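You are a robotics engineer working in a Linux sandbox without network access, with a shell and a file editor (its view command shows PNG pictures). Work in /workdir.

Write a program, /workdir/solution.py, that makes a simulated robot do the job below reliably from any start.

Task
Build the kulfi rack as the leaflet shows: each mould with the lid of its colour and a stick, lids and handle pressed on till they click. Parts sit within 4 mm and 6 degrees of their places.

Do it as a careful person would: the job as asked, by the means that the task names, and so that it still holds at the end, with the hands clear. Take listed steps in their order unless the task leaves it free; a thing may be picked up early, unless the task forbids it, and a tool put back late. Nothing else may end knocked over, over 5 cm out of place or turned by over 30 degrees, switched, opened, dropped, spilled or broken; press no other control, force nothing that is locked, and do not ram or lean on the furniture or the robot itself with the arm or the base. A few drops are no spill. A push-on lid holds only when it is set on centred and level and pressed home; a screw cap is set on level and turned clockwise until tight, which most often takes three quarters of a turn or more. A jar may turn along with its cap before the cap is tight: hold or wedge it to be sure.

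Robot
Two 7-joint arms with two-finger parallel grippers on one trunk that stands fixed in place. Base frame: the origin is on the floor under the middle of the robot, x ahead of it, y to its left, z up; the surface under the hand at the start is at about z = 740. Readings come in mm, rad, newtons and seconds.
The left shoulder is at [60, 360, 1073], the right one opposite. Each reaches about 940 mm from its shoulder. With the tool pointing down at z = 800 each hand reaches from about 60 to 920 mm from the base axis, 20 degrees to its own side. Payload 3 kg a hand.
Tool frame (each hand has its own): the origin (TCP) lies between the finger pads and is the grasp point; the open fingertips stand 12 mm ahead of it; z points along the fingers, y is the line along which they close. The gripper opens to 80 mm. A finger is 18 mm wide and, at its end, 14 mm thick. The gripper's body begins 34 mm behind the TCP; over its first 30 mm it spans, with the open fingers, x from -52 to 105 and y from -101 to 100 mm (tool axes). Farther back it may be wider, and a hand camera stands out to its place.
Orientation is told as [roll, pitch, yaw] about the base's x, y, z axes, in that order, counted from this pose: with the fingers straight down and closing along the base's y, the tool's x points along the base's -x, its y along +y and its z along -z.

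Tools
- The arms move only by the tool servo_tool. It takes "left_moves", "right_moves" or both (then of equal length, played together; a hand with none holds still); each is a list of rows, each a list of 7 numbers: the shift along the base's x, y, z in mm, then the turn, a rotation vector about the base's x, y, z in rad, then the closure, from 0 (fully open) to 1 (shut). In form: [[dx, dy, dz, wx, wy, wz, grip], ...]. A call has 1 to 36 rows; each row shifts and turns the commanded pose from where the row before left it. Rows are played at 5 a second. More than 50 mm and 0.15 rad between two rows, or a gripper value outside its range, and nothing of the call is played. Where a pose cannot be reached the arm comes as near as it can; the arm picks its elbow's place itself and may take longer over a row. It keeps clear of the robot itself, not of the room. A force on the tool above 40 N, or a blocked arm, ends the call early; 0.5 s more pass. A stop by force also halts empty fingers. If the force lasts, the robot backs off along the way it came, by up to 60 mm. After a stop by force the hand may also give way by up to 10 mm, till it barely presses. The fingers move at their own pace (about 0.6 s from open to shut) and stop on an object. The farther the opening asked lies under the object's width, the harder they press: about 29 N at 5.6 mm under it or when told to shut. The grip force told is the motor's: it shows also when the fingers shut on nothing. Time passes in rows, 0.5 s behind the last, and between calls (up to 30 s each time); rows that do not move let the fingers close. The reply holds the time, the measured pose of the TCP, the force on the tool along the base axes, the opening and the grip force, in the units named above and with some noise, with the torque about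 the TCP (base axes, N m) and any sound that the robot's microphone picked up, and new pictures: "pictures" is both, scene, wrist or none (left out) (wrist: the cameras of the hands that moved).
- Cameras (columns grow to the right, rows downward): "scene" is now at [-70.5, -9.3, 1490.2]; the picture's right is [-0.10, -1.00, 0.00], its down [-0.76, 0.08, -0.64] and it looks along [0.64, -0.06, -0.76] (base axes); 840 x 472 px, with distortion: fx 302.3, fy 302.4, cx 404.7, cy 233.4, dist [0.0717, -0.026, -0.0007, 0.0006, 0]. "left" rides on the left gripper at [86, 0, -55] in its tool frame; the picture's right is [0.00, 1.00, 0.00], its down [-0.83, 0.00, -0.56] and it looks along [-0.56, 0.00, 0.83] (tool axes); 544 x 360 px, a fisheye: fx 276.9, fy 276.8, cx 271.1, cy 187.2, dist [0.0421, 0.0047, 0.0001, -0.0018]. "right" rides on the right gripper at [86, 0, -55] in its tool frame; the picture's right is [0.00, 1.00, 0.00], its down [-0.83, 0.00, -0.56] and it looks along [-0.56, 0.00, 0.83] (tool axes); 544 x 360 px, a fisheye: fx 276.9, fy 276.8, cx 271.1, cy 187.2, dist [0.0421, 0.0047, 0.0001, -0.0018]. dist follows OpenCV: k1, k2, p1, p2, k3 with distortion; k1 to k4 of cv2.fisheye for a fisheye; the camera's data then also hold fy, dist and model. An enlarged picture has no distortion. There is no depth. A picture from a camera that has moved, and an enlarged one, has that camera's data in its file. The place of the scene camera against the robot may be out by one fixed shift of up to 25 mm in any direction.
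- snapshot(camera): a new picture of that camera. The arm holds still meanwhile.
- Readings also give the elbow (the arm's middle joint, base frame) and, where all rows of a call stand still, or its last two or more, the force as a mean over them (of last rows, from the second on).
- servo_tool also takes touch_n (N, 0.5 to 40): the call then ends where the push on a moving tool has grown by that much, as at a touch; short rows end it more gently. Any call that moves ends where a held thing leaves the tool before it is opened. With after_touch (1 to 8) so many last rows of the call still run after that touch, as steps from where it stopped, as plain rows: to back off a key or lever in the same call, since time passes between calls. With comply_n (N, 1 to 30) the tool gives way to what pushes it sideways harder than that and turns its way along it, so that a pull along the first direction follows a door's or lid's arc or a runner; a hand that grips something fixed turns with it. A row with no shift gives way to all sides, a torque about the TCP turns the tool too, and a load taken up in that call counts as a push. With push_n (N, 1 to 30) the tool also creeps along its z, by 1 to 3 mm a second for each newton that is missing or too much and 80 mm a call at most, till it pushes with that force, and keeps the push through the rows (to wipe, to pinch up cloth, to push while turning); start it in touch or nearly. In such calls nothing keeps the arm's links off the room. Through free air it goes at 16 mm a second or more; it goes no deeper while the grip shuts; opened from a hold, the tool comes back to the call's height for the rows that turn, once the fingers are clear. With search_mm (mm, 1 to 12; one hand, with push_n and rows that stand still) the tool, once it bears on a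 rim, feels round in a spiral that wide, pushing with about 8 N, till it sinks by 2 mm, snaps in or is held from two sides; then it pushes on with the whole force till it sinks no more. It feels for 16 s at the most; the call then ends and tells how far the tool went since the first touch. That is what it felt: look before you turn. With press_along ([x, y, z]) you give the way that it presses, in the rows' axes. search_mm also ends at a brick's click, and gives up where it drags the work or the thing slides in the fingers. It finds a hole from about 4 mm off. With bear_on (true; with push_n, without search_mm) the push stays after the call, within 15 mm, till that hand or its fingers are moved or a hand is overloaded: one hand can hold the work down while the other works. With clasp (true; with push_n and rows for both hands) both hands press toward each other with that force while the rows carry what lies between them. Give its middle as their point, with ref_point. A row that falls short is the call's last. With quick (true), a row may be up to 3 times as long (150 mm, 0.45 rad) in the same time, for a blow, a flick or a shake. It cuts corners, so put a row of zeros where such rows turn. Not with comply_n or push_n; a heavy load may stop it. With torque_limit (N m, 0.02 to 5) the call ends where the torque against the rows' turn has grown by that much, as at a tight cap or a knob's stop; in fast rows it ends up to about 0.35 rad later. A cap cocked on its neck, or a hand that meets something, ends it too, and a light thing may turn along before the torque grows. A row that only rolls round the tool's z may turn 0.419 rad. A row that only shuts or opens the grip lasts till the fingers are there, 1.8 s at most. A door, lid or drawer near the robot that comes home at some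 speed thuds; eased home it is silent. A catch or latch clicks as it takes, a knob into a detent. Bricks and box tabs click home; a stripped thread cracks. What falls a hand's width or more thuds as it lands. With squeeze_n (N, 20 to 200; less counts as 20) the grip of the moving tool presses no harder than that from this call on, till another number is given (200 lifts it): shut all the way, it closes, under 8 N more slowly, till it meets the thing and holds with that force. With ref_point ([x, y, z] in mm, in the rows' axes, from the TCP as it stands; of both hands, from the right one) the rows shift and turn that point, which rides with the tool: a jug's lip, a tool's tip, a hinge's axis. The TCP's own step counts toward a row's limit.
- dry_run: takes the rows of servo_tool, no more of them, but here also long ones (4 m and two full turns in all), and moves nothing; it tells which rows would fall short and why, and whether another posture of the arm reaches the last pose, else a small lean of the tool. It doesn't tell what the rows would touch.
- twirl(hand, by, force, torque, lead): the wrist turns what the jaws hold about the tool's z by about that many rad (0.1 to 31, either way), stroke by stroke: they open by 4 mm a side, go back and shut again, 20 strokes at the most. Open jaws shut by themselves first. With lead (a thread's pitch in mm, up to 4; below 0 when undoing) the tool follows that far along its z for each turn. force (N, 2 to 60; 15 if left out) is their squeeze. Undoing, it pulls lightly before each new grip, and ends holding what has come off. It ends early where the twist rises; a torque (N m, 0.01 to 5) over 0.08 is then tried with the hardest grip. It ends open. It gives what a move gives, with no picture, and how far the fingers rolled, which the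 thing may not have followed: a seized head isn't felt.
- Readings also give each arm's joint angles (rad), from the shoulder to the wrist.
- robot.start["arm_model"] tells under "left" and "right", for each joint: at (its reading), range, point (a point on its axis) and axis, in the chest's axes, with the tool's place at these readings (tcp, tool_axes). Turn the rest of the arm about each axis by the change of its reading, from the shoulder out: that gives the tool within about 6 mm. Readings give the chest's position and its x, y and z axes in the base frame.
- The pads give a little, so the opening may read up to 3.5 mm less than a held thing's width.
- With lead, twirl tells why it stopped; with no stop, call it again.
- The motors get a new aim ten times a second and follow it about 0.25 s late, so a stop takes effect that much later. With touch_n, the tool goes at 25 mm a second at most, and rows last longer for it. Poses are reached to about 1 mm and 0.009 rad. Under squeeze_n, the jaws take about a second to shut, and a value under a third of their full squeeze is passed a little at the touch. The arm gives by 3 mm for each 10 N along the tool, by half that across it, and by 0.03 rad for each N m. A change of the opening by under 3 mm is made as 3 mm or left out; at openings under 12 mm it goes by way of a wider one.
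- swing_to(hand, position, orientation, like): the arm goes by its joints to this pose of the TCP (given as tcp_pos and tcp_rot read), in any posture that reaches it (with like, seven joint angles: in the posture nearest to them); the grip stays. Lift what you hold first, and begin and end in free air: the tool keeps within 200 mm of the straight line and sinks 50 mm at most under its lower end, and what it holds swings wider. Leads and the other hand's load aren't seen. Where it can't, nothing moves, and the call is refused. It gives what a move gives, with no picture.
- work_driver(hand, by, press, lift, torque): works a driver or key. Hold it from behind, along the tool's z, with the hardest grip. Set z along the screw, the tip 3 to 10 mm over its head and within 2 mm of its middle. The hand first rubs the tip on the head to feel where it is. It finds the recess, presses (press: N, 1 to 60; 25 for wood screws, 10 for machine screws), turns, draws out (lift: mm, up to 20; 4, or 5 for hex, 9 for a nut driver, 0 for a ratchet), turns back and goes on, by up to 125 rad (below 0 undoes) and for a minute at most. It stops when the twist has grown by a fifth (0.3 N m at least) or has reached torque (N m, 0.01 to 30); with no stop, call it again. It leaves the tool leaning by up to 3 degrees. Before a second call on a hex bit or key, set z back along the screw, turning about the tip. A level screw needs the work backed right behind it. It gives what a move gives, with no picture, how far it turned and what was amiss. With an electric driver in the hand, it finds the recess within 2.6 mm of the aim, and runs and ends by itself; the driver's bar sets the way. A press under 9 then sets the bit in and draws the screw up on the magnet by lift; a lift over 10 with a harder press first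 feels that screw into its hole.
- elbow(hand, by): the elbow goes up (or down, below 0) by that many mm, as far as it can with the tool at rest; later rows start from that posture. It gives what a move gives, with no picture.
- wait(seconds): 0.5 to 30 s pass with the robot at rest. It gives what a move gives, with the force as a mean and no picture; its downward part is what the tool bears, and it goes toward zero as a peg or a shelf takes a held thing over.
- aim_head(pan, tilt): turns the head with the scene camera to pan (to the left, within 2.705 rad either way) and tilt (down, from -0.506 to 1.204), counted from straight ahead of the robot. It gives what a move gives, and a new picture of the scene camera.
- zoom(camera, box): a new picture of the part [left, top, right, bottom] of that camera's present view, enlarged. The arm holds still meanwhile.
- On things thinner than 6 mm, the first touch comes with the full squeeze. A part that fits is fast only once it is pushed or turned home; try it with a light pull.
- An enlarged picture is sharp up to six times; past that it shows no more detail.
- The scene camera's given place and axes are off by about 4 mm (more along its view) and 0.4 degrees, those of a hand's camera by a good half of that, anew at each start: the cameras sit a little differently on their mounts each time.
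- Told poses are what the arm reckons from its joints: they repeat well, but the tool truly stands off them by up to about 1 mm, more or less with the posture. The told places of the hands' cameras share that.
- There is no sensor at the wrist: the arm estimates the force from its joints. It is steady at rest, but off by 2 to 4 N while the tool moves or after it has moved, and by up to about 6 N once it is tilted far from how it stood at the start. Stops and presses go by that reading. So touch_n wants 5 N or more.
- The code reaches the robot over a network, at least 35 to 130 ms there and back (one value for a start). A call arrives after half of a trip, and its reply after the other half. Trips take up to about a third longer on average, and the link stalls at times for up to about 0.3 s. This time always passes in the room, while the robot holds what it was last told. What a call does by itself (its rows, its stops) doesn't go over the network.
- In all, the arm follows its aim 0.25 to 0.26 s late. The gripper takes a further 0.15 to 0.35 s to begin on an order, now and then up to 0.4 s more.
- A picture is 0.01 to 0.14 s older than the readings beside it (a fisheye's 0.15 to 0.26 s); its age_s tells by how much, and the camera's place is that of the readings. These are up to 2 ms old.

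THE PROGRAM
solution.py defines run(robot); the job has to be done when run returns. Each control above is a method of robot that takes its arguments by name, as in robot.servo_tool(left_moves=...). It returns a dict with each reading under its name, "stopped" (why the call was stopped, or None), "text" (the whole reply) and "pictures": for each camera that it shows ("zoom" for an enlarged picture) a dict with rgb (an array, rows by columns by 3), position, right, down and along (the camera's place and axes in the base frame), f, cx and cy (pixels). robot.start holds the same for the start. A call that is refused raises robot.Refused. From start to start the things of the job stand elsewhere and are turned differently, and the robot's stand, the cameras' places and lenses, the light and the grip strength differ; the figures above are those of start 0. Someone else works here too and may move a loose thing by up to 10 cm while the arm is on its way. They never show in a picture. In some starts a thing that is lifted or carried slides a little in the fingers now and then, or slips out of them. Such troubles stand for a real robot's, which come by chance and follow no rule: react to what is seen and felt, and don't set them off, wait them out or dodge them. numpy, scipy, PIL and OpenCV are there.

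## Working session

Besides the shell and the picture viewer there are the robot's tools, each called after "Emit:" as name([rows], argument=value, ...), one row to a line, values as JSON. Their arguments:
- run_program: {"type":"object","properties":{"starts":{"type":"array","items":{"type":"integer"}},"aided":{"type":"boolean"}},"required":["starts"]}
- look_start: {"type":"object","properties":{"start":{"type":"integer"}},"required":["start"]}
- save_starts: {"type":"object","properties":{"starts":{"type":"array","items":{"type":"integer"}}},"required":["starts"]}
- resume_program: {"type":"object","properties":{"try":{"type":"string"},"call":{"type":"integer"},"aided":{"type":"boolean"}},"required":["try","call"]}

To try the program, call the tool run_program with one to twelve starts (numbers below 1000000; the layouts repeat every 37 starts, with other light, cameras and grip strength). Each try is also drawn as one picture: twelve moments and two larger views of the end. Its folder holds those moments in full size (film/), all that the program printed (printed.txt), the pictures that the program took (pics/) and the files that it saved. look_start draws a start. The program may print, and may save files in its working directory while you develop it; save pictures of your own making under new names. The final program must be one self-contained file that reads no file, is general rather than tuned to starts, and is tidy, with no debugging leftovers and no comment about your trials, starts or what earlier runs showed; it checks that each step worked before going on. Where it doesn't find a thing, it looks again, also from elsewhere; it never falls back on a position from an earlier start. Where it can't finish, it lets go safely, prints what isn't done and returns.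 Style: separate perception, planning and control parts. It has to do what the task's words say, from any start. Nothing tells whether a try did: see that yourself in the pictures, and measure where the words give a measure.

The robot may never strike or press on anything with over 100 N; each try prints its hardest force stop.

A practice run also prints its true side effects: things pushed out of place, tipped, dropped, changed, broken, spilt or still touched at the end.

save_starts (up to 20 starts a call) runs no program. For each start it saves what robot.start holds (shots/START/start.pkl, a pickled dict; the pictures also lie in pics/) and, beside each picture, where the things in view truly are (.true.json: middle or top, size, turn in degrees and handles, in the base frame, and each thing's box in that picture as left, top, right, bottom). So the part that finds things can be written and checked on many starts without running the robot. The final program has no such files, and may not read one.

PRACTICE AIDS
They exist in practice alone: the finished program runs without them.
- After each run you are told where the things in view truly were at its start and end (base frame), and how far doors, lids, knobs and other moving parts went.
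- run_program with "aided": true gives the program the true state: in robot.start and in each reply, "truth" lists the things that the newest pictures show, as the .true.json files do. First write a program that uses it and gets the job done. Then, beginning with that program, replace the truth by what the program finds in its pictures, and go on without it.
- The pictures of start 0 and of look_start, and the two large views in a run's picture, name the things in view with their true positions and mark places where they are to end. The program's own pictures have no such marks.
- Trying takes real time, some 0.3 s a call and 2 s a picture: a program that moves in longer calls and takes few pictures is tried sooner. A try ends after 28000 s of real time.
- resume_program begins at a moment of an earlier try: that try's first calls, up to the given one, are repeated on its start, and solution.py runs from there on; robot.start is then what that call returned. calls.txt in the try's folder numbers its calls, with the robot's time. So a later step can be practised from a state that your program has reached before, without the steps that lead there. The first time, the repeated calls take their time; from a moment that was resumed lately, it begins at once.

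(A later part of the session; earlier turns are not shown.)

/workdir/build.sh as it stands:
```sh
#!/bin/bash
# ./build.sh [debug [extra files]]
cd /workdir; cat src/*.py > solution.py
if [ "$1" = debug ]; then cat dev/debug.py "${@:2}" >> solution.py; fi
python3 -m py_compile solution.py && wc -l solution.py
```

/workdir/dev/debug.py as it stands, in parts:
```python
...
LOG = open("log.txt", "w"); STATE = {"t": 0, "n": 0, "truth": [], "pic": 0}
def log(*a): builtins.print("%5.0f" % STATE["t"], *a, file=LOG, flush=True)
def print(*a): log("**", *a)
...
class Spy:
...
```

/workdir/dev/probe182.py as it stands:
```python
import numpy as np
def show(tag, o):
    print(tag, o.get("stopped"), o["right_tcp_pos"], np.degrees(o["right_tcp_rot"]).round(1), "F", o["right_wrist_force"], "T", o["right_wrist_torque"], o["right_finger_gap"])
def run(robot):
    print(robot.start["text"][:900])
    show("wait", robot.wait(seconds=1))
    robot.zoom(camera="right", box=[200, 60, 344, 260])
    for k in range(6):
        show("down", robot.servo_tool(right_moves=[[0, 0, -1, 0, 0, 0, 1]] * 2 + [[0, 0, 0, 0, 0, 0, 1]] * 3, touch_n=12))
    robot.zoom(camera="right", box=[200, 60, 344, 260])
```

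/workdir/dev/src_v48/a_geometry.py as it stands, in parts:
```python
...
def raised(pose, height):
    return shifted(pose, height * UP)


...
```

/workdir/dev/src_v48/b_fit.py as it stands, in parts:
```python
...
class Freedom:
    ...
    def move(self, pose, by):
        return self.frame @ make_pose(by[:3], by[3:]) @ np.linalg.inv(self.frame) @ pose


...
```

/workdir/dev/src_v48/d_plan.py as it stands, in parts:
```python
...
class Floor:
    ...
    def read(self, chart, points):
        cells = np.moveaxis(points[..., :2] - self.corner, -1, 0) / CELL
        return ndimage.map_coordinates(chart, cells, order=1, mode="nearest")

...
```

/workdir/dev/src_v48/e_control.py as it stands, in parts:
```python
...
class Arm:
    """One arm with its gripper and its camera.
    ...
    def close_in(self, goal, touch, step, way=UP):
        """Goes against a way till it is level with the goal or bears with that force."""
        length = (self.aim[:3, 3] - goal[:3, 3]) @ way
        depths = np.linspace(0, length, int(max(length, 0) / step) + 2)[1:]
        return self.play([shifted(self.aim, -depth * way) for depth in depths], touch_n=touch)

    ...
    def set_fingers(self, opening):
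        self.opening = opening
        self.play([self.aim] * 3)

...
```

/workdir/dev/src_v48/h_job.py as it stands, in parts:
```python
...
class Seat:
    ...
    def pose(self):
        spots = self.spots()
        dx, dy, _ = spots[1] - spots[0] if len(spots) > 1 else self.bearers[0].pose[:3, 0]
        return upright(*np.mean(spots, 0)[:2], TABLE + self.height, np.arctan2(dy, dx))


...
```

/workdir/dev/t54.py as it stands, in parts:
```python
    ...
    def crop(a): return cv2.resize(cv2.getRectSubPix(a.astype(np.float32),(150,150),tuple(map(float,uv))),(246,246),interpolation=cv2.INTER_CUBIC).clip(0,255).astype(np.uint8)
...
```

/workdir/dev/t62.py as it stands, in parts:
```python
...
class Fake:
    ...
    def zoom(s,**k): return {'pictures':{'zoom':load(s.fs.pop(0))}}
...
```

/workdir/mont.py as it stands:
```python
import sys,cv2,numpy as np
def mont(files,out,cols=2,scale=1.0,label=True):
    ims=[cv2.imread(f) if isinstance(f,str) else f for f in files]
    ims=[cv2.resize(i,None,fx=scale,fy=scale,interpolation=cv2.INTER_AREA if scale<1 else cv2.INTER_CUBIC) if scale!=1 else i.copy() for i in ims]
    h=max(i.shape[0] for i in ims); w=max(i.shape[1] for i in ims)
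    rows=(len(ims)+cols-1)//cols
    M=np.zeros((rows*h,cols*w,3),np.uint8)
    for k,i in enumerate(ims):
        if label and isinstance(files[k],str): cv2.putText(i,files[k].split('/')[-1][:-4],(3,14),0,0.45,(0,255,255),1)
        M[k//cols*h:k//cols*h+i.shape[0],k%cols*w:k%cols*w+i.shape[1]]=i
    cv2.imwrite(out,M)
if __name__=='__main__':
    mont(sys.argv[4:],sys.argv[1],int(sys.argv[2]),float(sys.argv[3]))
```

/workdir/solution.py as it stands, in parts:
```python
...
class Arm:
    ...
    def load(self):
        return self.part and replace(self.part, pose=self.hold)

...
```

Emit:
resume_program(try="048_start182", call=324, aided=true)

```text
start 182: the program ran to its end; ended at 682 s after 9 calls; force stops 0; side effects: ku stick3 is still touched; picture: runs/050_start182/film.png
truly, at the start (base frame, mm): kulfi rack base middle [606.0, -9.0, 753.0], turned -95.0 degrees; rack post middle [597.0, -236.0, 782.0], turned -79.0 degrees; rack post middle [610.0, -307.0, 782.0], turned -79.0 degrees; holed deck middle [467.0, -3.0, 762.0], turned -92.0 degrees; orange kulfi mould middle [669.0, 205.0, 782.0], turned 128.0 degrees; bamboo stick middle [633.0, -211.0, 810.0], turned -79.0 degrees; green kulfi mould middle [544.0, 257.0, 782.0], turned -160.0 degrees; bamboo stick middle [639.0, -246.0, 810.0], turned -79.0 degrees; pink kulfi mould middle [691.0, 279.0, 782.0], turned 104.0 degrees; bamboo stick middle [646.0, -282.0, 810.0], turned -79.0 degrees; purple kulfi mould middle [469.0, 247.0, 782.0], turned -29.0 degrees; bamboo stick middle [653.0, -317.0, 810.0], turned -79.0 degrees; orange mould lid middle [433.0, -310.0, 749.0], turned 68.0 degrees; green mould lid middle [446.0, -214.0, 749.0], turned 170.0 degrees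; pink mould lid middle [524.0, -300.0, 749.0], turned 146.0 degrees; purple mould lid middle [517.0, -214.0, 749.0], turned 78.0 degrees
truly, at the end (base frame, mm): kulfi rack base middle [606.0, -9.0, 753.0], turned -95.0 degrees; rack post middle [595.0, -131.0, 784.0], turned 152.0 degrees; rack post middle [617.0, 112.0, 784.0], turned 17.0 degrees; holed deck middle [606.0, -8.0, 800.0], turned 84.0 degrees; orange kulfi mould middle [615.0, 73.0, 795.0], turned 143.0 degrees; bamboo stick middle [633.0, -211.0, 810.0], turned -79.0 degrees; green kulfi mould middle [609.0, 17.0, 792.0], turned 87.0 degrees; bamboo stick middle [639.0, -246.0, 810.0], turned -79.0 degrees; pink kulfi mould middle [604.0, -36.0, 793.0], turned 117.0 degrees; bamboo stick middle [646.0, -282.0, 810.0], turned -79.0 degrees; purple kulfi mould middle [597.0, -90.0, 793.0], turned -12.0 degrees; bamboo stick middle [621.0, 77.0, 899.0], turned -79.0 degrees; orange mould lid middle [621.0, 78.0, 838.0], turned 78.0 degrees; green mould lid middle [609.0, 17.0, 837.0], turned 171.0 degrees; pink mould lid middle [524.0, -300.0, 749.0], turned 146.0 degrees; purple mould lid middle [597.0, -89.0, 837.0], turned 79.0 degrees
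time_s: 670.3
left_tcp_pos: [359.6, 460.1, 1400.5]
left_tcp_rot: [-0.005, 0.0, -0.006]
left_wrist_force: [-1.8, -0.6, -1.2]
left_wrist_torque: [0.02, -0.07, -0.09]
left_finger_gap: 61.9
left_finger_force: 0.0
left_joint angles: [0.185, -0.59, -0.276, 1.728, -0.161, 1.983, -0.115]
left_elbow: [-44.0, 402.0, 1380.0]
right_tcp_pos: [620.0, 74.1, 965.1]
right_tcp_rot: [0.0, -0.004, 1.103]
right_wrist_force: [0.1, 0.1, -0.4]
right_wrist_torque: [-0.03, 0.06, -0.07]
right_finger_gap: 3.9
right_finger_force: 30.7
right_joint angles: [0.394, 0.62, 0.34, 1.489, -0.222, 1.068, -0.321]
right_elbow: [277.2, -239.8, 1285.0]
right joints allow a turn about the tool's z of: [2.618, -3.665]
chest position: [-0.0, -0.0, 1073.0]
chest axes: [[1.0, 0.0, 0.0], [0.0, 1.0, 0.0], [0.0, 0.0, 1.0]]
head pan, tilt: [0.028, 0.869]
stopped in row 5 (right hand): the force on the tool changed by as much as was asked
wait None [620.1, 74.2, 965.2] [-0.2  0.2 63.2] F [-0.1, -0.8, -1.2] T [0.07, 0.05, -0.17] 3.9
down None [619.0, 74.8, 964.6] [-0.3  0.2 63.2] F [0.4, 0.9, 1.8] T [0.05, 0.02, -0.03] 3.9
down None [619.3, 74.9, 964.4] [-0.3  0.1 63.2] F [-0.2, -0.4, 4.6] T [0.17, -0.13, -0.04] 3.9
down None [620.2, 74.5, 964.1] [-0.3  0.  63.2] F [-0.2, -0.3, 8.3] T [0.16, -0.09, -0.04] 3.9
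down None [619.8, 75.0, 963.9] [-0.4  0.  63.2] F [0.7, -0.5, 11.3] T [0.24, 0.01, -0.08] 3.9
down None [620.3, 75.5, 963.5] [-0.4 -0.1 63.2] F [0.3, -0.5, 13.2] T [0.24, -0.07, -0.08] 3.9
down None [620.8, 75.6, 963.2] [-0.5 -0.3 63.2] F [0.7, -1.0, 15.8] T [0.39, 0.04, -0.06] 3.9
```

```bash
cd /workdir; cp solution.py dev/probe182.py; ./build.sh; cmp solution.py dev/solution_v48.py; ls -t runs | head -2; cat runs/$(ls -t runs | head -1)/printed.txt; ls runs/$(ls -t runs | head -1)/pics | tail
```

```text
2926 solution.py
050_start182
049_start182
time_s: 670.3
left_tcp_pos: [359.6, 460.1, 1400.5]
left_tcp_rot: [-0.005, 0.0, -0.006]
left_wrist_force: [-1.8, -0.6, -1.2]
left_wrist_torque: [0.02, -0.07, -0.09]
left_finger_gap: 61.9
left_finger_force: 0.0
left_joint angles: [0.185, -0.59, -0.276, 1.728, -0.161, 1.983, -0.115]
left_elbow: [-44.0, 402.0, 1380.0]
right_tcp_pos: [620.0, 74.1, 965.1]
right_tcp_rot: [0.0, -0.004, 1.103]
right_wrist_force: [0.1, 0.1, -0.4]
right_wrist_torque: [-0.03, 0.06, -0.07]
right_finger_gap: 3.9
right_finger_force: 30.7
right_joint angles: [0.394, 0.62, 0.34, 1.489, -0.222, 1.068, -0.321]
right_elbow: [277.2, -239.8, 1285.0]
right joints allow a turn about the tool's z of: [2.618, -3.665]
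chest position: [-0.0, -0.0, 1073.0]
chest axes: [[1.0, 0.0, 0.0], [0.0, 1.0, 0.0], [0.0, 0.0, 1.0]]
head pan, tilt: [0.028, 0.869]
stopped in row 5 (right hand): the force on the tool changed by as much as was asked
wait None [620.1, 74.2, 965.2] [-0.2  0.2 63.2] F [-0.1, -0.8, -1.2] T [0.07, 0.05, -0.17] 3.9
down None [619.0, 74.8, 964.6] [-0.3  0.2 63.2] F [0.4, 0.9, 1.8] T [0.05, 0.02, -0.03] 3.9
down None [619.3, 74.9, 964.4] [-0.3  0.1 63.2] F [-0.2, -0.4, 4.6] T [0.17, -0.13, -0.04] 3.9
down None [620.2, 74.5, 964.1] [-0.3  0.  63.2] F [-0.2, -0.3, 8.3] T [0.16, -0.09, -0.04] 3.9
down None [619.8, 75.0, 963.9] [-0.4  0.  63.2] F [0.7, -0.5, 11.3] T [0.24, 0.01, -0.08] 3.9
down None [620.3, 75.5, 963.5] [-0.4 -0.1 63.2] F [0.3, -0.5, 13.2] T [0.24, -0.07, -0.08] 3.9
down None [620.8, 75.6, 963.2] [-0.5 -0.3 63.2] F [0.7, -1.0, 15.8] T [0.39, 0.04, -0.06] 3.9
368_zoom.json
368_zoom.png
375_zoom.json
375_zoom.png
```

```bash
cd /workdir; ls runs/050_start182/film runs/050_start182/pics; python3 - <<'EOF'
from PIL import Image
import glob
ims=[Image.open('runs/048_start182/film/08_701s.png').crop((380,150,640,330)).resize((780,540)), Image.open(sorted(glob.glob('runs/050_start182/film/*.png'))[-1]).crop((380,150,640,330)).resize((780,540))]
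ims+=[Image.open(f) for f in sorted(glob.glob('runs/050_start182/pics/*zoom.png'))[-2:]]
W=Image.new('RGB',(1560,1100))
for i,im in enumerate(ims): W.paste(im,((i%2)*780,(i//2)*545))
W.save('/tmp/h.png')
EOF
```

```text
runs/050_start182/film:
00_0s.png
01_49s.png
02_77s.png
03_101s.png
04_138s.png
05_182s.png
06_236s.png
07_301s.png
08_384s.png
09_455s.png
10_563s.png
11_682s.png

runs/050_start182/pics:
368_zoom.json
368_zoom.png
375_zoom.json
375_zoom.png
```

View /tmp/h.png

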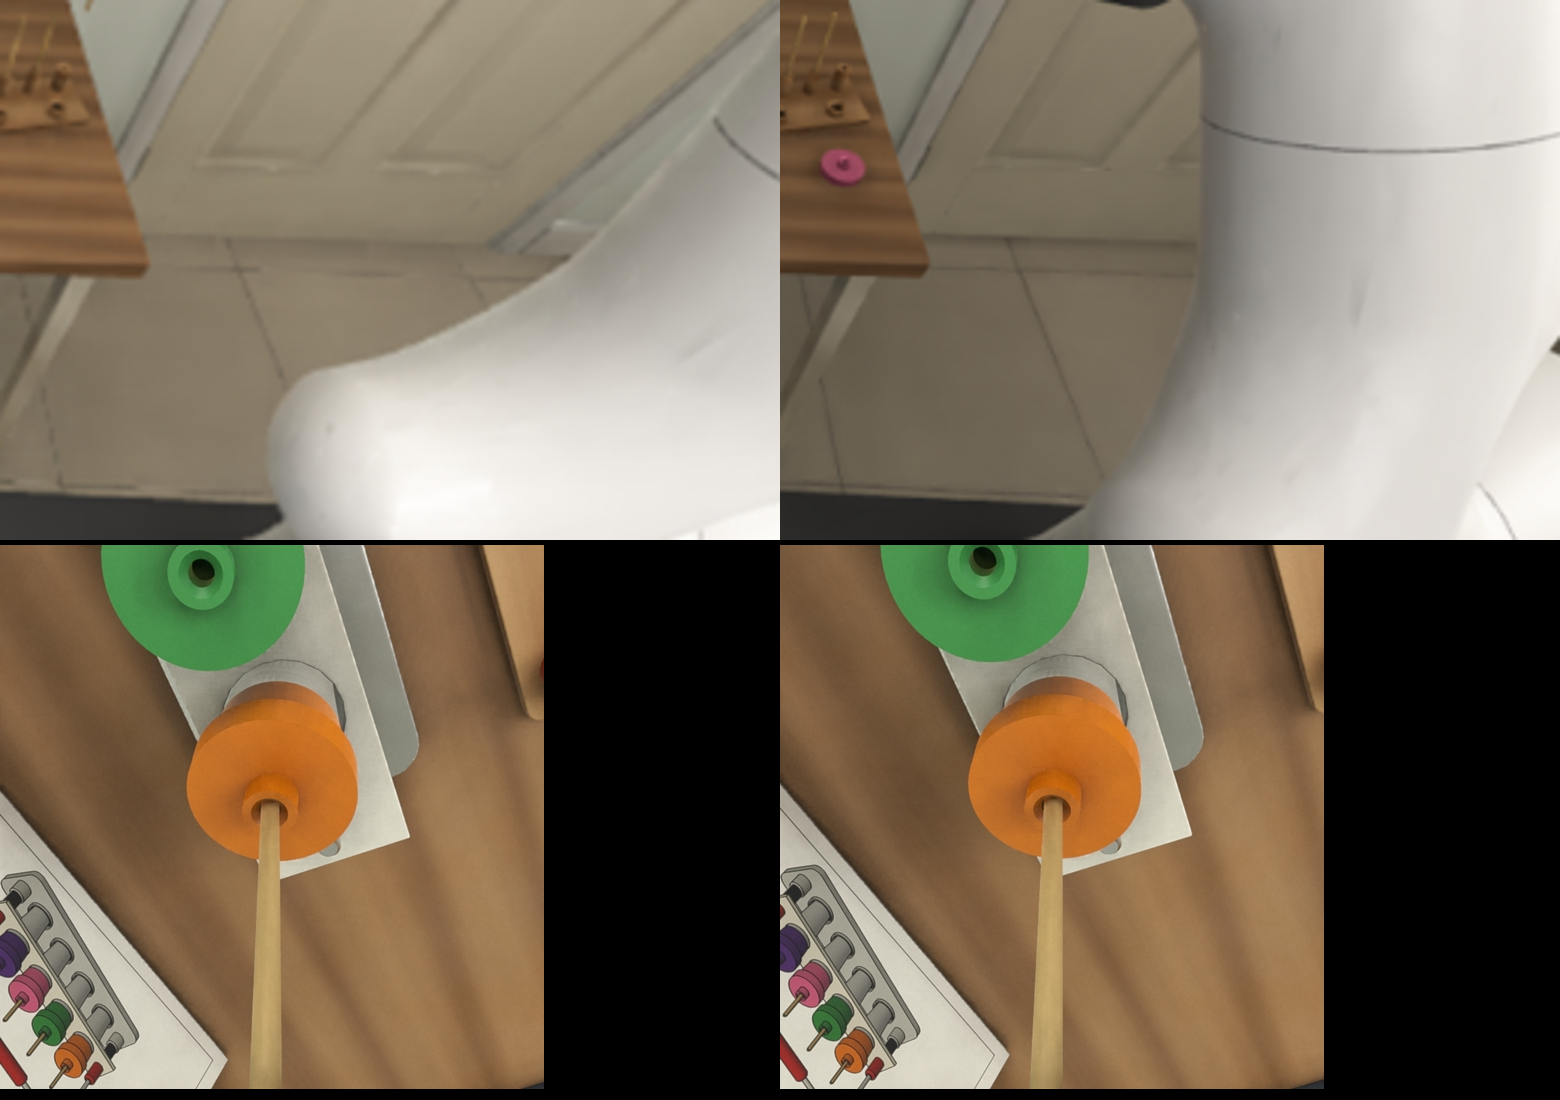

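```bash
cd /workdir/runs/048_start182/pics; ls *.png | awk -F_ '$1>150 && $1<360' | tr '\n' ' '; python3 /workdir/mont.py /tmp/h.png 6 0.46 $(ls *.png | awk -F_ '$1>165 && $1<360')
```

```text
151_zoom.png 152_zoom.png 159_zoom.png 171_zoom.png 179_zoom.png 188_zoom.png 191_zoom.png 201_zoom.png 210_zoom.png 213_zoom.png 222_zoom.png 232_zoom.png 235_zoom.png 244_zoom.png 253_zoom.png 258_zoom.png 267_zoom.png 279_zoom.png 282_zoom.png 290_zoom.png 302_zoom.png 305_zoom.png 313_zoom.png 325_zoom.png 328_zoom.png 336_zoom.png 347_zoom.png 350_zoom.png 358_zoom.png 
```

View /tmp/h.png

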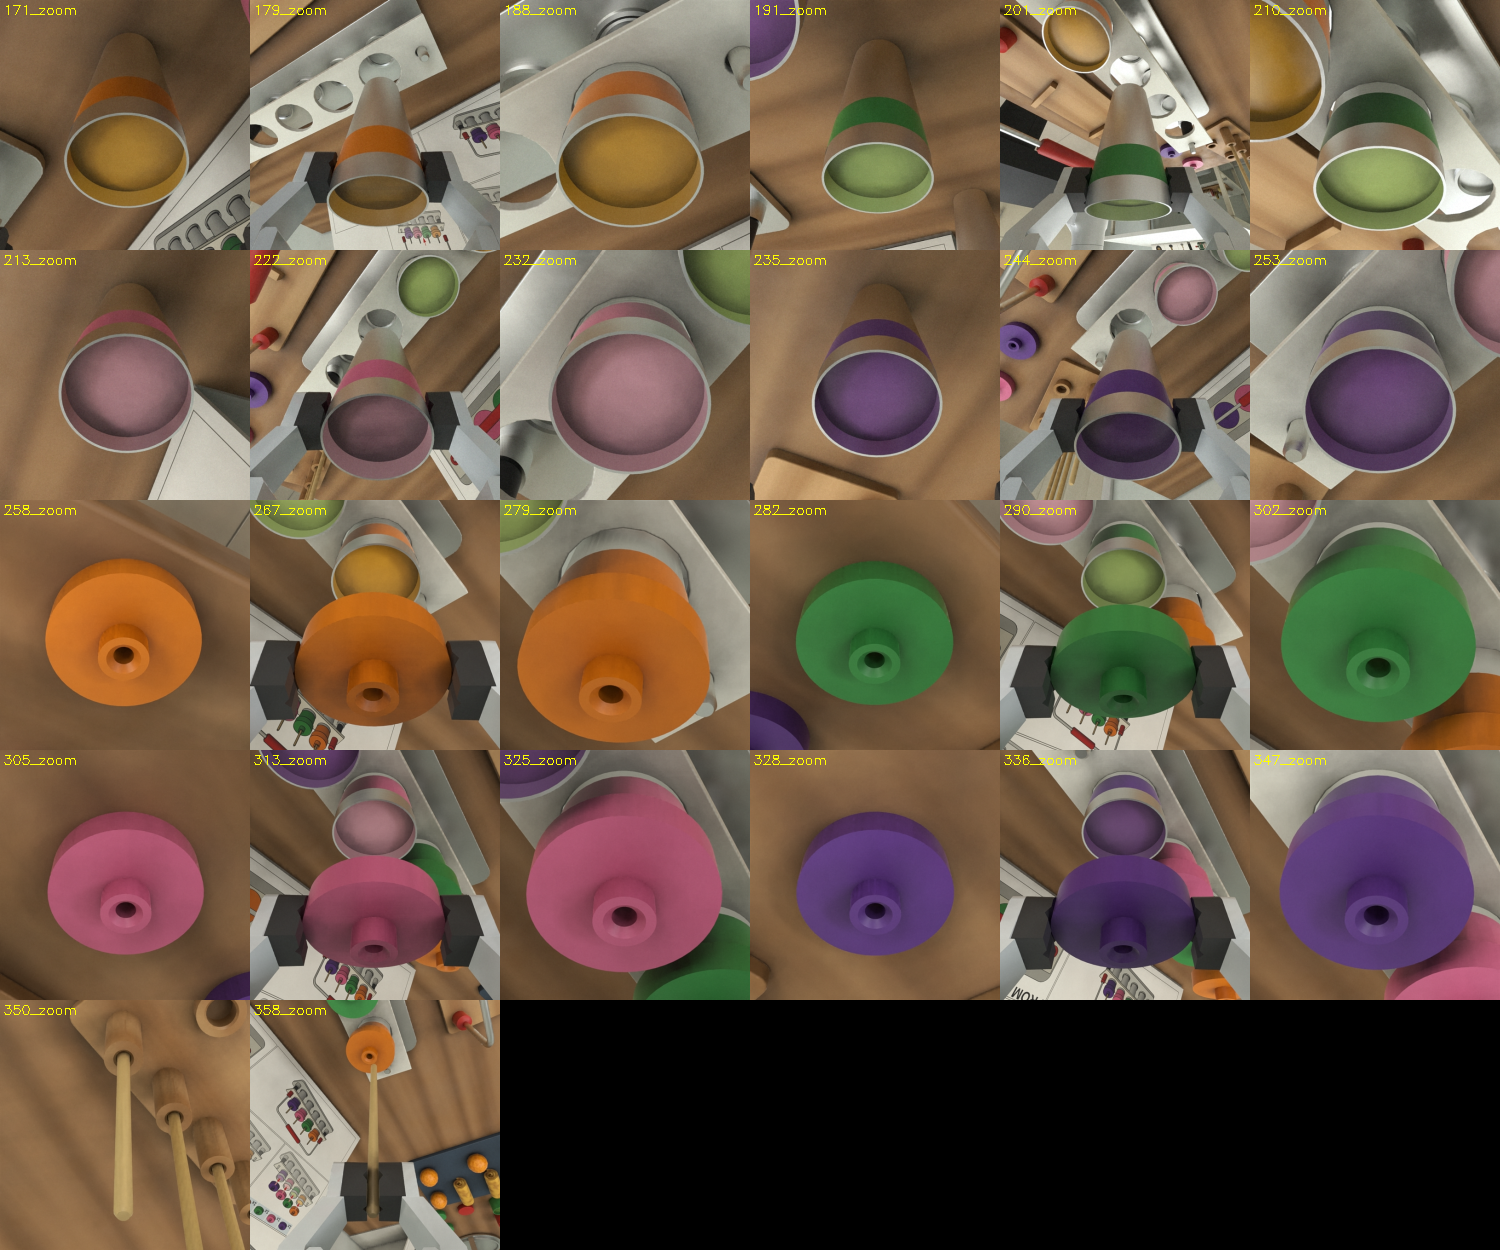

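```bash
cd /workdir; sed -n 222,300p runs/048_start182/calls.txt | awk '{printf "%s %s %s (%.1f)\n",$1,$2,$4,$2-p; p=$2}' | tr '\n' ';'; echo; awk '/STEP orange lid/{f=1} /STEP green lid/{f=0} f' runs/049_start182/log.txt | cut -c1-220; for p in 258 267 279 290 302; do python3 -c "
import json; d=json.load(open('runs/048_start182/pics/${p}_zoom.json')); print($p,{k:d[k] for k in d if k in ('position','along','right','f')})"; done; grep -n "def is_at" -A10 solution.py; grep -n "def seated_freedom" -A14 solution.py; grep -n "def sight" -A28 solution.py; grep -n "^MOULD = \|^BASE = \|^DECK = \|^LID = " -A8 solution.py
```

```text
222 491.9 dry_run (491.9);223 498.3 servo_tool (6.4);224 498.4 zoom (0.1);225 500.1 servo_tool (1.7);226 502.0 servo_tool (1.9);227 503.0 servo_tool (1.0);228 505.1 servo_tool (2.1);229 507.1 servo_tool (2.0);230 507.4 dry_run (0.3);231 514.3 servo_tool (6.9);232 514.4 zoom (0.1);233 517.0 servo_tool (2.6);234 519.8 servo_tool (2.8);235 522.2 servo_tool (2.4);236 524.0 servo_tool (1.8);237 526.9 servo_tool (2.9);238 528.7 servo_tool (1.8);239 529.7 servo_tool (1.0);240 531.4 servo_tool (1.7);241 533.0 servo_tool (1.6);242 534.5 servo_tool (1.5);243 534.6 zoom (0.1);244 535.4 dry_run (0.8);245 539.7 servo_tool (4.3);246 539.9 zoom (0.2);247 541.6 servo_tool (1.7);248 543.5 servo_tool (1.9);249 544.5 servo_tool (1.0);250 546.2 servo_tool (1.7);251 548.2 servo_tool (2.0);252 548.5 dry_run (0.3);253 553.8 servo_tool (5.3);254 554.0 zoom (0.2);255 556.8 servo_tool (2.8);256 559.5 servo_tool (2.7);257 562.1 servo_tool (2.6);258 563.2 servo_tool (1.1);259 565.8 servo_tool (2.6);260 567.6 servo_tool (1.8);261 568.7 servo_tool (1.1);262 570.4 servo_tool (1.7);263 572.0 servo_tool (1.6);264 573.4 servo_tool (1.4);265 573.5 zoom (0.1);266 574.1 dry_run (0.6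);267 578.2 servo_tool (4.1);268 578.3 zoom (0.1);269 580.2 servo_tool (1.9);270 582.0 servo_tool (1.8);271 583.0 servo_tool (1.0);272 584.7 servo_tool (1.7);273 586.7 servo_tool (2.0);274 586.9 dry_run (0.2);275 591.8 servo_tool (4.9);276 591.9 zoom (0.1);277 594.6 servo_tool (2.7);278 595.6 servo_tool (1.0);279 596.7 servo_tool (1.1);280 599.3 servo_tool (2.6);281 601.8 servo_tool (2.5);282 602.9 servo_tool (1.1);283 603.9 servo_tool (1.0);284 605.5 servo_tool (1.6);285 607.2 servo_tool (1.7);286 608.6 servo_tool (1.4);287 608.7 zoom (0.1);288 609.3 dry_run (0.6);289 612.6 servo_tool (3.3);290 612.7 zoom (0.1);291 614.5 servo_tool (1.8);292 616.4 servo_tool (1.9);293 617.5 servo_tool (1.1);294 619.8 servo_tool (2.3);295 621.8 servo_tool (2.0);296 622.0 dry_run (0.2);297 625.5 servo_tool (3.5);298 625.6 zoom (0.1);299 628.4 servo_tool (2.8);300 629.4 servo_tool (1.0);
  473 STEP orange lid r+7:2 [ 432.9 -310.3  749.5]
  480    #214 r 26  [ 433.4 -310.2  810.2] [ 0.   7.1 27.8] F [-0.3 -0.3 -1.4] gap 64.1
  480  fit130 sight orange lid q0.90 d [-0.3  0.1  0.3] lean 0.0 dyaw 0.0 ERR [-0.4 -0.2  0.8] tilt 0
  481    #216 r 4  [ 432.2 -310.1  780.8] [ 0.   7.2 27.8] F [ 0.2 -0.7  0.9] gap 64.1
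  483    #217 r 6 {'touch_n': 10} [ 432.8 -310.7  755. ] [ 0.1  7.2 27.8] F [-0.6  0.3  0.9] gap 64.1
  484    #218 r 2  [ 432.7 -310.8  755.2] [ 0.   7.1 27.8] F [-0.7  0.3  0.9] gap 64.1
  486    #219 r 3  [ 432.9 -310.7  754.9] [ 0.4  6.9 27.8] F [ 0.9 -1.   0.5] gap 47.0
  488    #220 r 7  [ 432.4 -310.6  802.2] [ 0.4  6.9 27.8] F [-0.4 -0.3 -2.8] gap 47.0
  495    #222 r 31  [614.4  69.2 892.2] [ 0.5  7.  47.2] F [-0.8 -2.3 -1.3] gap 47.0
  495  fit131 measure_hold orange lid q0.88 d [ 0.2 -0.   0.2] lean 0.1 dyaw 0.0 ERR [-0.4 -0.8  0.3] tilt 0
  495  fit132 measure_hold orange lid q0.88 d [ 0.2 -0.   0.2] lean 0.1 dyaw 0.0 ERR [-0.5 -0.8  0.3] tilt 0
  495  fit133 sight orange mould q0.83 d [0.3 0.5 0. ] lean 0.0 dyaw 0.0 ERR [-0.6 -0.7  0.5] tilt 0
  498    #224 r 4  [614.1  70.1 855.8] [ 0.5  7.  47.2] F [ 0.  -1.6 -0.5] gap 47.0
  501    #225 r 9 {'touch_n': 9} [615.3  70.7 843.3] [ 0.5  7.  47.2] F [-0.9 -0.2  0.4] gap 47.0 stopped in row 9 (right hand): TOUCH
  503    #226 r 9 {'touch_n': 20} [614.8  70.7 842.1] [ 0.4  6.4 47.2] F [-0.1 -0.9 -0.5] gap 47.0 heard: snap stopped in row 9 (right hand): TOUCH
  504    #227 r 2  [614.2  70.1 842.2] [ 0.7  6.6 47.2] F [ 1.2 -0.5 -1.3] gap 47.0
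  506    #228 r 2  [614.2  70.  842.2] [ 0.7  6.6 47.2] F [ 1.1 -0.4 -1.3] gap 47.0
  507    #229 r 3  [614.2  70.2 842.3] [ 0.6  6.8 47.2] F [ 0.2 -0.5 -1.5] gap 64.1
  509    #230 r 5  [613.6  69.6 867.2] [ 0.6  6.8 47.2] F [ 0.1  1.  -2.8] gap 64.1
  510    #231 r 4  [614.   70.4 898.3] [ 0.6  6.8 47.2] F [ 0.4 -0.7 -2.5] gap 64.1
  510  fit134 sees_in_place orange lid q0.91 d [-1.4  0.1  0.1] lean 0.1 dyaw -0.0 ERR [ 0.1 -0.6  0.1] tilt 0
258 {'position': [363.4, -347.3, 875.9], 'right': [-0.4653, 0.8851, 0.0038], 'along': [0.4029, 0.2157, -0.8895], 'f': 1019.8}
267 {'position': [561.4, 11.8, 957.5], 'right': [-0.7403, 0.6722, -0.0041], 'along': [0.3088, 0.3346, -0.8904], 'f': 670.8}
279 {'position': [563.3, 15.0, 962.2], 'right': [-0.741, 0.6716, -0.0041], 'along': [0.3201, 0.3479, -0.8812], 'f': 1263.0}
290 {'position': [549.7, -47.8, 945.9], 'right': [-0.7375, 0.6753, -0.003], 'along': [0.3847, 0.4164, -0.8238], 'f': 614.2}
302 {'position': [551.2, -45.9, 950.2], 'right': [-0.7375, 0.6754, -0.0041], 'along': [0.3877, 0.4183, -0.8214], 'f': 1218.5}
294:    def is_at(self, pose):
295-        """Whether this pose is its own, as nearly as a picture tells."""
296-        off = carry(pose, self.shape.middle) - self.middle
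297-        axes = abs(dot(pose[:3, :3].T, self.pose[:3, :3].T))[[2] if self.shape.round else [0, 2]]
298-        return np.hypot(*off[:2]) < 7.5 and abs(off[2]) < 4.5 and axes.min() > np.cos(6 * DEG)
299-
300-    def balls(self):
301-        return np.c_[self.points, self.shape.balls[:, 3]]
302-
303-    def contains(self, points):
304-        near = np.linalg.norm(points - self.middle, axis=-1) < self.shape.radius
901:def seated_freedom(thing):
902-    """Freedom of a thing that was just set down, and may stand high or lean."""
903-    freedom = standing_freedom(thing, 4)
904-    return replace(freedom, ranges=(4, 4, 4, *freedom.ranges[3:]),
905-                   sigmas=(4, 4, 2, 0.03, 0.03, freedom.sigmas[5]))
906-
907-
908-def held_freedom(tool, slide):
909-    """Freedom of a thing between the fingers: it may slide and swivel along the pads."""
910-    return Freedom(tool, np.array((4, 0, 7, 0, 0.12, 0)) * slide,
911-                   (1.5 * slide ** 2, 0.8, 1.5 * slide ** 2, 0.01 * slide, 0.05 * slide ** 2, 0.01))
912-
913-
914-def ray_freedom(thing, view):
915-    """Freedom of a thing whose distance from the camera is told by its size alone."""
2314:    def sight(self, thing, reach, view=None, focus=None):
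2315-        """Measures a thing that should be within reach of its pose, or notes that it is missing."""
2316-        whole = self.world.assembly(thing)
2317-        view = view or self.crew.arm.look(whole.points, reach + 2)
2318-        fit = measure([view], whole, standing_freedom(whole, reach, focus), self.blockers(thing))
2319-        if fit.quality < FOUND:
2320-            thing.miss()
2321-            raise Setback(f"the {thing.name} is not where it was")
2322-        self.world.move(thing, fit.pose)
2323-
2324-    def review(self, things):
2325-        """Measures these things one by one, always the nearest next."""
2326-        things = [thing for thing in things if not thing.lost]
2327-        while things:
2328-            tool = self.crew.arm.pose[:3, 3]
2329-            things.sort(key=lambda it: (not self.in_sight(it), np.linalg.norm(it.middle - tool)))
2330-            thing = things.pop(0)
2331-            if self.in_sight(thing) or self.look_out(thing.middle):
2332-                with contextlib.suppress(Setback):
2333-                    self.sight(thing, 13)
2334-
2335-    def measure_ahead(self, bearer, spot):
2336-        """Measures a bearer that will hardly show past the part that it is to bear."""
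2337-        if self.look_out(spot, side=self.crew.arm.side):
2338-            self.sight(bearer, 6)
2339-
2340-    def measure_hold(self, views):
2341-        """Measures how the held part sits between the fingers."""
2342-        arm, others = self.crew.arm, self.blockers(self.crew.arm.part)
216:BASE = Shape(
217-    [Plate((275.7, 83.8, 9), corner=14, at=(0, 0, 0.8))]
218-    + [Lathe([(10, 11), (26.2, 11)], [(26.2, 11), (26.2, 7.8), (24.5, 6.4)], at=(x, 0, 0),
219-             bore=[(24.5, 6.4), (26.2, 7.8)]) for x in PIN_PLACES], 2.5,
220-    spread((-100, 0, 100), (-30, 30), [6]), "pale")
221-POST = Shape([Lathe([(0, 4.8), (1.5, 6), (17, 6), (17.01, 8.9), (48.2, 8.9), (48.21, 4), (64, 4),
222-                     (68, 1.5)], [(1.2, 5.7), (17, 8.9), (48.2, 8.9)])], 1.5,
223-             spread((-4, 4), (-4, 4), (26, 35, 44)), "black")
224-POST_REVERSED = make_pose((0, 0, 65.2), (np.pi, 0, 0))     # end for end, the body where it was
225:DECK = Shape([Plate((272.3, 54, 4.7), at=(0, 0, 0.3), holes=[(x, 4.8) for x in PIN_PLACES]
226-                    + [(x, 19.5) for x in MOULD_PLACES.values()])], 3,
227-             spread((-108, -54, 0, 54, 108), (-19, 19), [3]), "pale")
228:MOULD = Shape([Lathe(
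229-    [(0, 14.2), (58.2, 18.9), (58.3, 19.55), (75.1, 21), (75.2, 20.3), (85.2, 21.05)],
230-    [(0.7, 14.25), (58.3, 19.55), (75.1, 21), (85.2, 21.05), (85.2, 20.15), (77.7, 20.1)],
231-    bore=[(77.2, -1), (77.3, 20.15), (85.2, 20.15)])], 2.5, circle(15, 68, 9)[0])
232:LID = Shape([Lathe([(0, 24), (11, 24), (11.01, 7.5), (19, 7.5)],
233-                   [(0, 24), (11, 24), (19, 7.5), (17, 3)], bore=[(17, 3), (19, 5)])], 2,
234-            circle(17, 5, 9)[0])
235-STICK_WALL = [(0, 1.6), (1.5, 2.5), (123.5, 2.5), (125, 1.6)]
236-STICK = Shape([Lathe(STICK_WALL, STICK_WALL)], 6, spread([0], [0], range(8, 120, 10)), "straw")
237-HANDLE = Shape(
238-    [Lathe([(0, 8.9), (22, 8.9), (22.01, 3), (92, 3)], [(0, 8.9), (22, 8.9)], at=(x, 0, 0))
239-     for x in PIN_PLACES]
240-    + [Lathe([(0, 7.8), (42, 7.8), (45, 5.8), (45.01, 3), (115, 3)], [(45, 5.8), (45, 3.05)],
```

```bash
cd /workdir; n=$(grep -n "^class Arm" solution.py | cut -d: -f1); sed -n "$n,2075p" solution.py
```

```text
class Arm:
    """One arm with its gripper and its camera.

    The aim is the commanded pose. The hold is the pose of the held part in the tool's frame; the
    first hold is what it was as the part was taken. Among the parts, the hand has a way out: a
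    direction, and a pose up to which to follow it.
    """

    def __init__(self, robot, side):
        self.robot, self.side = robot, side
        self.part = self.grip = self.hold = self.first_hold = self.way_out = None
        self.read(robot.start)
        self.aim, self.opening, self.snapped = self.pose, FULL_OPENING, False
        self.picture = robot.start["pictures"][side]
        self.mount = np.linalg.inv(self.pose) @ View(self.picture).told
        self.correction = np.eye(4)

    @property
    def load(self):
        return self.part and replace(self.part, pose=self.hold)

    @property
    def carried(self):
        return self.part and replace(self.part, pose=self.pose @ self.hold)

    @property
    def twisted(self):
        return abs(self.joints[2]) > 75 * DEG or abs(self.joints[4]) > 120 * DEG

    def forearm(self):
        """Points along the middle of the forearm and its bulge, as the joints stand now."""
        model, hinges = self.robot.start["arm_model"][self.side], []
        link = make_pose(self.robot.start["chest position"])
        for point, axis, turn in zip(np.array(model["point"]), np.array(model["axis"]),
                                     np.subtract(self.joints, model["at"])):
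            hinges.append((carry(link, point), link[:3, :3] @ axis))
            link = link @ make_pose(point, turn * axis) @ make_pose(-point)
        (elbow, _), _, (wrist, across) = hinges[3:6]
        return np.vstack([wrist - WRIST_BULGE * across, np.linspace(wrist, elbow, 8)])

    def read(self, reply):
        turn = Rotation.from_euler("xyz", reply[self.side + "_tcp_rot"]).as_rotvec()
        self.pose = make_pose(reply[self.side + "_tcp_pos"], turn) @ FINGERS_DOWN
        self.gap = reply[self.side + "_finger_gap"]
        self.joints = reply[self.side + "_joint angles"]

    def rows(self, poses):
        closure = 1 - self.opening / FULL_OPENING
        rows = [row_between(a, b, closure) for a, b in zip([self.aim, *poses], poses)]
        return {self.side + "_moves": rows}

    def legs(self, corners, length, turn, gently=False):
        return [pose for start, goal in zip([self.aim, *corners], corners)
                for pose in in_steps(self.side, start, goal, length, turn, gently)]

    def play(self, poses, **options):
        """Commands these poses one after the other; tells why it stopped early, if it did."""
        for first in range(0, len(poses), ROWS_PER_CALL):
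            chunk = poses[first:first + ROWS_PER_CALL]
            reply = call(self.robot, "servo_tool", **self.rows(chunk), **options)
            self.read(reply)
            stopped = reply["stopped"]
            self.aim = self.pose if stopped or "push_n" in options else chunk[-1]
            self.snapped |= any(line.startswith("heard") and "snap" in line
                                for line in reply["text"].splitlines())
            self.check_grip(stopped or "")
            if stopped:
                return stopped
        return None

    def check_grip(self, stopped):
        if self.part and (self.gap < 0.8 * self.grip.width - 1 or "left the tool" in stopped):
            self.part.lost_at = self.carried.middle
            name, self.part, self.opening = self.part.name, None, self.grip.opening
            raise Slip(f"the {name} slipped out of the fingers")

    def move(self, *corners, step):
        """Moves through free air; gives how far the arm then is from its aim."""
        stopped = self.play(self.legs(corners, step, step / 320, gently=True) + [corners[-1]])
        if stopped:
            raise Setback(f"the {self.side} arm was stopped: {stopped}")
        miss = np.linalg.norm(self.pose[:3, 3] - self.aim[:3, 3])
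        self.aim, = between(self.side, self.aim, self.pose, [1.0 if miss > 1.5 else 0.3])
        return miss

    def go_to(self, goal, within=1.0):
        """Moves straight to a pose and corrects what is left, sideways above all."""
        for _ in range(3):
            self.move(goal, step=20)
            miss = self.pose[:3, 3] - goal[:3, 3]
            if np.linalg.norm(miss * (1, 1, 0.4)) < within:
                return
        if np.linalg.norm(miss) > 3:
            raise Setback(f"the {self.side} arm falls short of its goal")

    def ahead_of(self, pose, way=UP):
        """How far the tool stands from a pose, counted along a way."""
        return (self.pose[:3, 3] - pose[:3, 3]) @ way

    def close_in(self, goal, touch, step, way=UP):
        """Goes against a way till it is level with the goal or bears with that force."""
        length = (self.aim[:3, 3] - goal[:3, 3]) @ way
        depths = np.linspace(0, length, int(max(length, 0) / step) + 2)[1:]
        return self.play([shifted(self.aim, -depth * way) for depth in depths], touch_n=touch)

    def feel_for_table(self, goal):
        """Goes down to a little under the goal or till it touches, and rises just clear."""
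        self.close_in(raised(goal, -4), touch=6, step=1)
        self.move(raised(self.pose, 0.7), step=5)

    def feel_for_hole(self, push):
        """Feels round in a spiral till the held part sinks."""
        self.play([self.aim] * 3, push_n=push, search_mm=4, press_along=[0, 0, -1])

    def withdraw(self):
        """Leaves by the way out."""
        if self.way_out:
            way, end = self.way_out
            self.move(shifted(self.aim, max(-self.ahead_of(end, way), 0) * way), step=13)
            self.way_out = None

    def set_fingers(self, opening):
        self.opening = opening
        self.play([self.aim] * 3)

    def grasp(self, thing, grip, spin):
        """Shuts the fingers on a thing, which draws it to the middle between them."""
        self.set_fingers(0)
        if abs(self.gap - grip.width) > min(4, grip.width / 2):
            gap = self.gap
            self.set_fingers(grip.opening)
            raise Setback(f"the fingers closed to {gap:.0f} mm, not on the {thing.name}")
        self.part, self.grip, self.hold = thing, grip, np.linalg.inv(self.pose) @ thing.pose
        self.hold[1, 3] -= min(carry(self.hold @ spin, grip.line), key=np.linalg.norm)[1]
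        self.first_hold, thing.carrier, thing.barred = self.hold, None, ()

    def let_go(self, pose):
        """Opens the fingers; the part is expected to come to rest at this pose."""
        self.part.pose, self.part = pose, None
        self.set_fingers(self.grip.opening)

    def swing(self, position):
        """Swings to a place, fingers down, and into an easy posture."""
        self.read(call(self.robot, "swing_to", hand=self.side, position=position,
                       orientation=[0, 0, 0], like=EASY_JOINTS))
        self.aim = self.pose

    def reaches(self, corners):
        """Whether the arm can follow a way, as far as a dry run tells."""
        length = 80
        while len(poses := self.legs(corners, length, length / 250)) > ROWS_PER_CALL:
            length *= 1.2
        return "short" not in call(self.robot, "dry_run", **self.rows(poses))["text"]

    def view(self, picture):
        return View(picture, self.correction, [Fingers(self.pose, self.gap)])

    def outlook(self):
        """The camera as it stands now, with no new picture."""
        view = self.view(self.picture)
        view.pose = self.pose @ self.mount @ self.correction
        return view

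    def look(self, points=None, margin=8):
        """An enlarged picture of these points, or the whole picture."""
        if points is None:
            return self.view(call(self.robot, "snapshot", camera=self.side)["pictures"][self.side])
        box = zoom_box(self.outlook(), points, margin, square=True)
        return self.view(call(self.robot, "zoom", camera=self.side, box=box)["pictures"]["zoom"])


def parking(side):
    return make_pose((360, 460 * SIDES[side], 1400)) @ FINGERS_DOWN


class Crew:
    """Both arms. One works at a time, while the other waits out of its way."""
```

```bash
cd /workdir; cat > dev/x_press.py <<'EOF'

def run(robot):
    robot = Spy(robot)
    arm = Arm.__new__(Arm); arm.robot, arm.side = robot, "right"
    arm.part = arm.grip = arm.hold = arm.way_out = None
    arm.read(robot.start); arm.aim, arm.opening, arm.snapped = arm.pose, 0, False
    def tr(tag):
        out = robot.snapshot(camera="right"); T = STATE["truth"]
        log("**", tag, *["%s %s tilt %s" % (t["name"][-5:], np.array(t["centre"]), t.get("tilt")) for t in T if "orange" in t["name"]])
    goal = raised(arm.aim, -14); log("start", arm.pose[:3, 3]); tr("hover")
    arm.close_in(raised(goal, -4), touch=9, step=2); tr("touch")
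    for force in (20, 27, 33):
        if not arm.snapped:
            arm.close_in(raised(goal, -4 - 0.35 * force), touch=force, step=1.5); tr("press %d" % force)
            arm.move(raised(arm.pose, 0.5), step=5); tr("eased")
    arm.move(raised(arm.pose, 0.5), step=5); tr("eased")
    arm.set_fingers(64); tr("open")
    arm.move(raised(arm.aim, 25), step=13); tr("up")
    LOG.close(); builtins.print(open("log.txt").read())
EOF
./build.sh debug dev/x_press.py
```

```text
3012 solution.py
```

Emit:
resume_program(try="048_start182", call=233, aided=true)

```text
start 182: the program ran to its end; ended at 534 s after 17 calls; force stops 0; side effects: none; picture: runs/051_start182/film.png
truly, at the start (base frame, mm): kulfi rack base middle [606.0, -9.0, 753.0], turned -95.0 degrees; rack post middle [597.0, -236.0, 782.0], turned -79.0 degrees; rack post middle [610.0, -307.0, 782.0], turned -79.0 degrees; holed deck middle [467.0, -3.0, 762.0], turned -92.0 degrees; orange kulfi mould middle [669.0, 205.0, 782.0], turned 128.0 degrees; bamboo stick middle [633.0, -211.0, 810.0], turned -79.0 degrees; green kulfi mould middle [544.0, 257.0, 782.0], turned -160.0 degrees; bamboo stick middle [639.0, -246.0, 810.0], turned -79.0 degrees; pink kulfi mould middle [691.0, 279.0, 782.0], turned 104.0 degrees; bamboo stick middle [646.0, -282.0, 810.0], turned -79.0 degrees; purple kulfi mould middle [469.0, 247.0, 782.0], turned -29.0 degrees; bamboo stick middle [653.0, -317.0, 810.0], turned -79.0 degrees; orange mould lid middle [433.0, -310.0, 749.0], turned 68.0 degrees; green mould lid middle [446.0, -214.0, 749.0], turned 170.0 degrees; pink mould lid middle [524.0, -300.0, 749.0], turned 146.0 degrees; purple mould lid middle [517.0, -214.0, 749.0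], turned 78.0 degrees
truly, at the end (base frame, mm): kulfi rack base middle [606.0, -9.0, 753.0], turned -95.0 degrees; rack post middle [595.0, -131.0, 784.0], turned 153.0 degrees; rack post middle [617.0, 112.0, 784.0], turned 17.0 degrees; holed deck middle [605.0, -9.0, 800.0], turned 85.0 degrees; orange kulfi mould middle [612.0, 72.0, 792.0], turned 148.0 degrees; bamboo stick middle [633.0, -211.0, 810.0], turned -79.0 degrees; green kulfi mould middle [608.0, 17.0, 792.0], turned 89.0 degrees; bamboo stick middle [639.0, -246.0, 810.0], turned -79.0 degrees; pink kulfi mould middle [603.0, -37.0, 792.0], turned 118.0 degrees; bamboo stick middle [646.0, -282.0, 810.0], turned -79.0 degrees; purple kulfi mould middle [599.0, -90.0, 792.0], turned -13.0 degrees; bamboo stick middle [653.0, -317.0, 810.0], turned -79.0 degrees; orange mould lid middle [612.0, 72.0, 837.0], turned 82.0 degrees; green mould lid middle [446.0, -214.0, 749.0], turned 170.0 degrees; pink mould lid middle [524.0, -300.0, 749.0], turned 146.0 degrees; purple mould lid middle [517.0, -214.0, 749.0], turned 78.0 degrees
    0 start [614.1  70.5 855.9]
    0 ** hover mould [614.  71. 792.] tilt 0 d lid [614.  71. 851.] tilt 0
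  520    #2 r 10 {'touch_n': 9} [614.2  71.5 842.9] [-0.3  7.3 47.6] F [ 0.1 -0.8  2. ] gap 47.0 stopped in row 10 (right hand): TOUCH
  520 ** touch mould [614.  71. 793.] tilt 0 d lid [614.  72. 838.] tilt 0
  522    #4 r 9 {'touch_n': 20} [615.4  72.8 842.4] [-0.4  6.7 47.6] F [-2.6 -1.1 18.2] gap 47.0
  522 ** press 20 mould [614.  72. 793.] tilt 1 d lid [616.  73. 838.] tilt 1
  524    #6 r 5  [614.8  72.5 842.9] [-0.4  6.7 47.6] F [-1.1  1.2 -0.9] gap 47.0
  524 ** eased mould [614.  72. 793.] tilt 1 d lid [615.  72. 838.] tilt 1
  527    #8 r 10 {'touch_n': 27} [616.4  74.2 841.6] [-0.4  6.2 47.6] F [-3.8 -1.7 21.3] gap 47.0 heard: snap
  527 ** press 27 mould [615.  73. 793.] tilt 3 d lid [617.  74. 837.] tilt 3
  529    #10 r 6  [616.   73.9 842.1] [-0.4  6.1 47.6] F [-1.4  0.8 -1.1] gap 47.0
  529 ** eased mould [615.  72. 793.] tilt 3 d lid [616.  74. 838.] tilt 3
  530    #12 r 2  [616.3  73.6 842.5] [-0.4  6.1 47.6] F [-1.4  0.7 -1.1] gap 47.0
  530 ** eased mould [615.  72. 794.] tilt 3 d lid [617.  74. 838.] tilt 3
  532    #14 r 3  [615.9  73.6 843. ] [-0.4  6.1 47.6] F [ 0.2 -1.2 -1.7] gap 64.1
  532 ** open mould [612.  72. 792.] tilt 0 d lid [612.  72. 837.] tilt 0
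  533    #16 r 5  [615.4  73.9 867.9] [-0.4  6.1 47.6] F [ 0.3 -0.1 -2.3] gap 64.1
  533 ** up mould [612.  72. 792.] tilt 0 d lid [612.  72. 837.] tilt 0
```

```bash
cd /workdir; ./build.sh; cmp solution.py dev/solution_v48.py; cat runs/$(ls -t runs | head -1)/log.txt | cut -c1-220
```

```text
2926 solution.py
    0 start [614.1  70.5 855.9]
    0 ** hover mould [614.  71. 792.] tilt 0 d lid [614.  71. 851.] tilt 0
  520    #2 r 10 {'touch_n': 9} [614.2  71.5 842.9] [-0.3  7.3 47.6] F [ 0.1 -0.8  2. ] gap 47.0 stopped in row 10 (right hand): TOUCH
  520 ** touch mould [614.  71. 793.] tilt 0 d lid [614.  72. 838.] tilt 0
  522    #4 r 9 {'touch_n': 20} [615.4  72.8 842.4] [-0.4  6.7 47.6] F [-2.6 -1.1 18.2] gap 47.0
  522 ** press 20 mould [614.  72. 793.] tilt 1 d lid [616.  73. 838.] tilt 1
  524    #6 r 5  [614.8  72.5 842.9] [-0.4  6.7 47.6] F [-1.1  1.2 -0.9] gap 47.0
  524 ** eased mould [614.  72. 793.] tilt 1 d lid [615.  72. 838.] tilt 1
  527    #8 r 10 {'touch_n': 27} [616.4  74.2 841.6] [-0.4  6.2 47.6] F [-3.8 -1.7 21.3] gap 47.0 heard: snap
  527 ** press 27 mould [615.  73. 793.] tilt 3 d lid [617.  74. 837.] tilt 3
  529    #10 r 6  [616.   73.9 842.1] [-0.4  6.1 47.6] F [-1.4  0.8 -1.1] gap 47.0
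  529 ** eased mould [615.  72. 793.] tilt 3 d lid [616.  74. 838.] tilt 3
  530    #12 r 2  [616.3  73.6 842.5] [-0.4  6.1 47.6] F [-1.4  0.7 -1.1] gap 47.0
  530 ** eased mould [615.  72. 794.] tilt 3 d lid [617.  74. 838.] tilt 3
  532    #14 r 3  [615.9  73.6 843. ] [-0.4  6.1 47.6] F [ 0.2 -1.2 -1.7] gap 64.1
  532 ** open mould [612.  72. 792.] tilt 0 d lid [612.  72. 837.] tilt 0
  533    #16 r 5  [615.4  73.9 867.9] [-0.4  6.1 47.6] F [ 0.3 -0.1 -2.3] gap 64.1
  533 ** up mould [612.  72. 792.] tilt 0 d lid [612.  72. 837.] tilt 0
```

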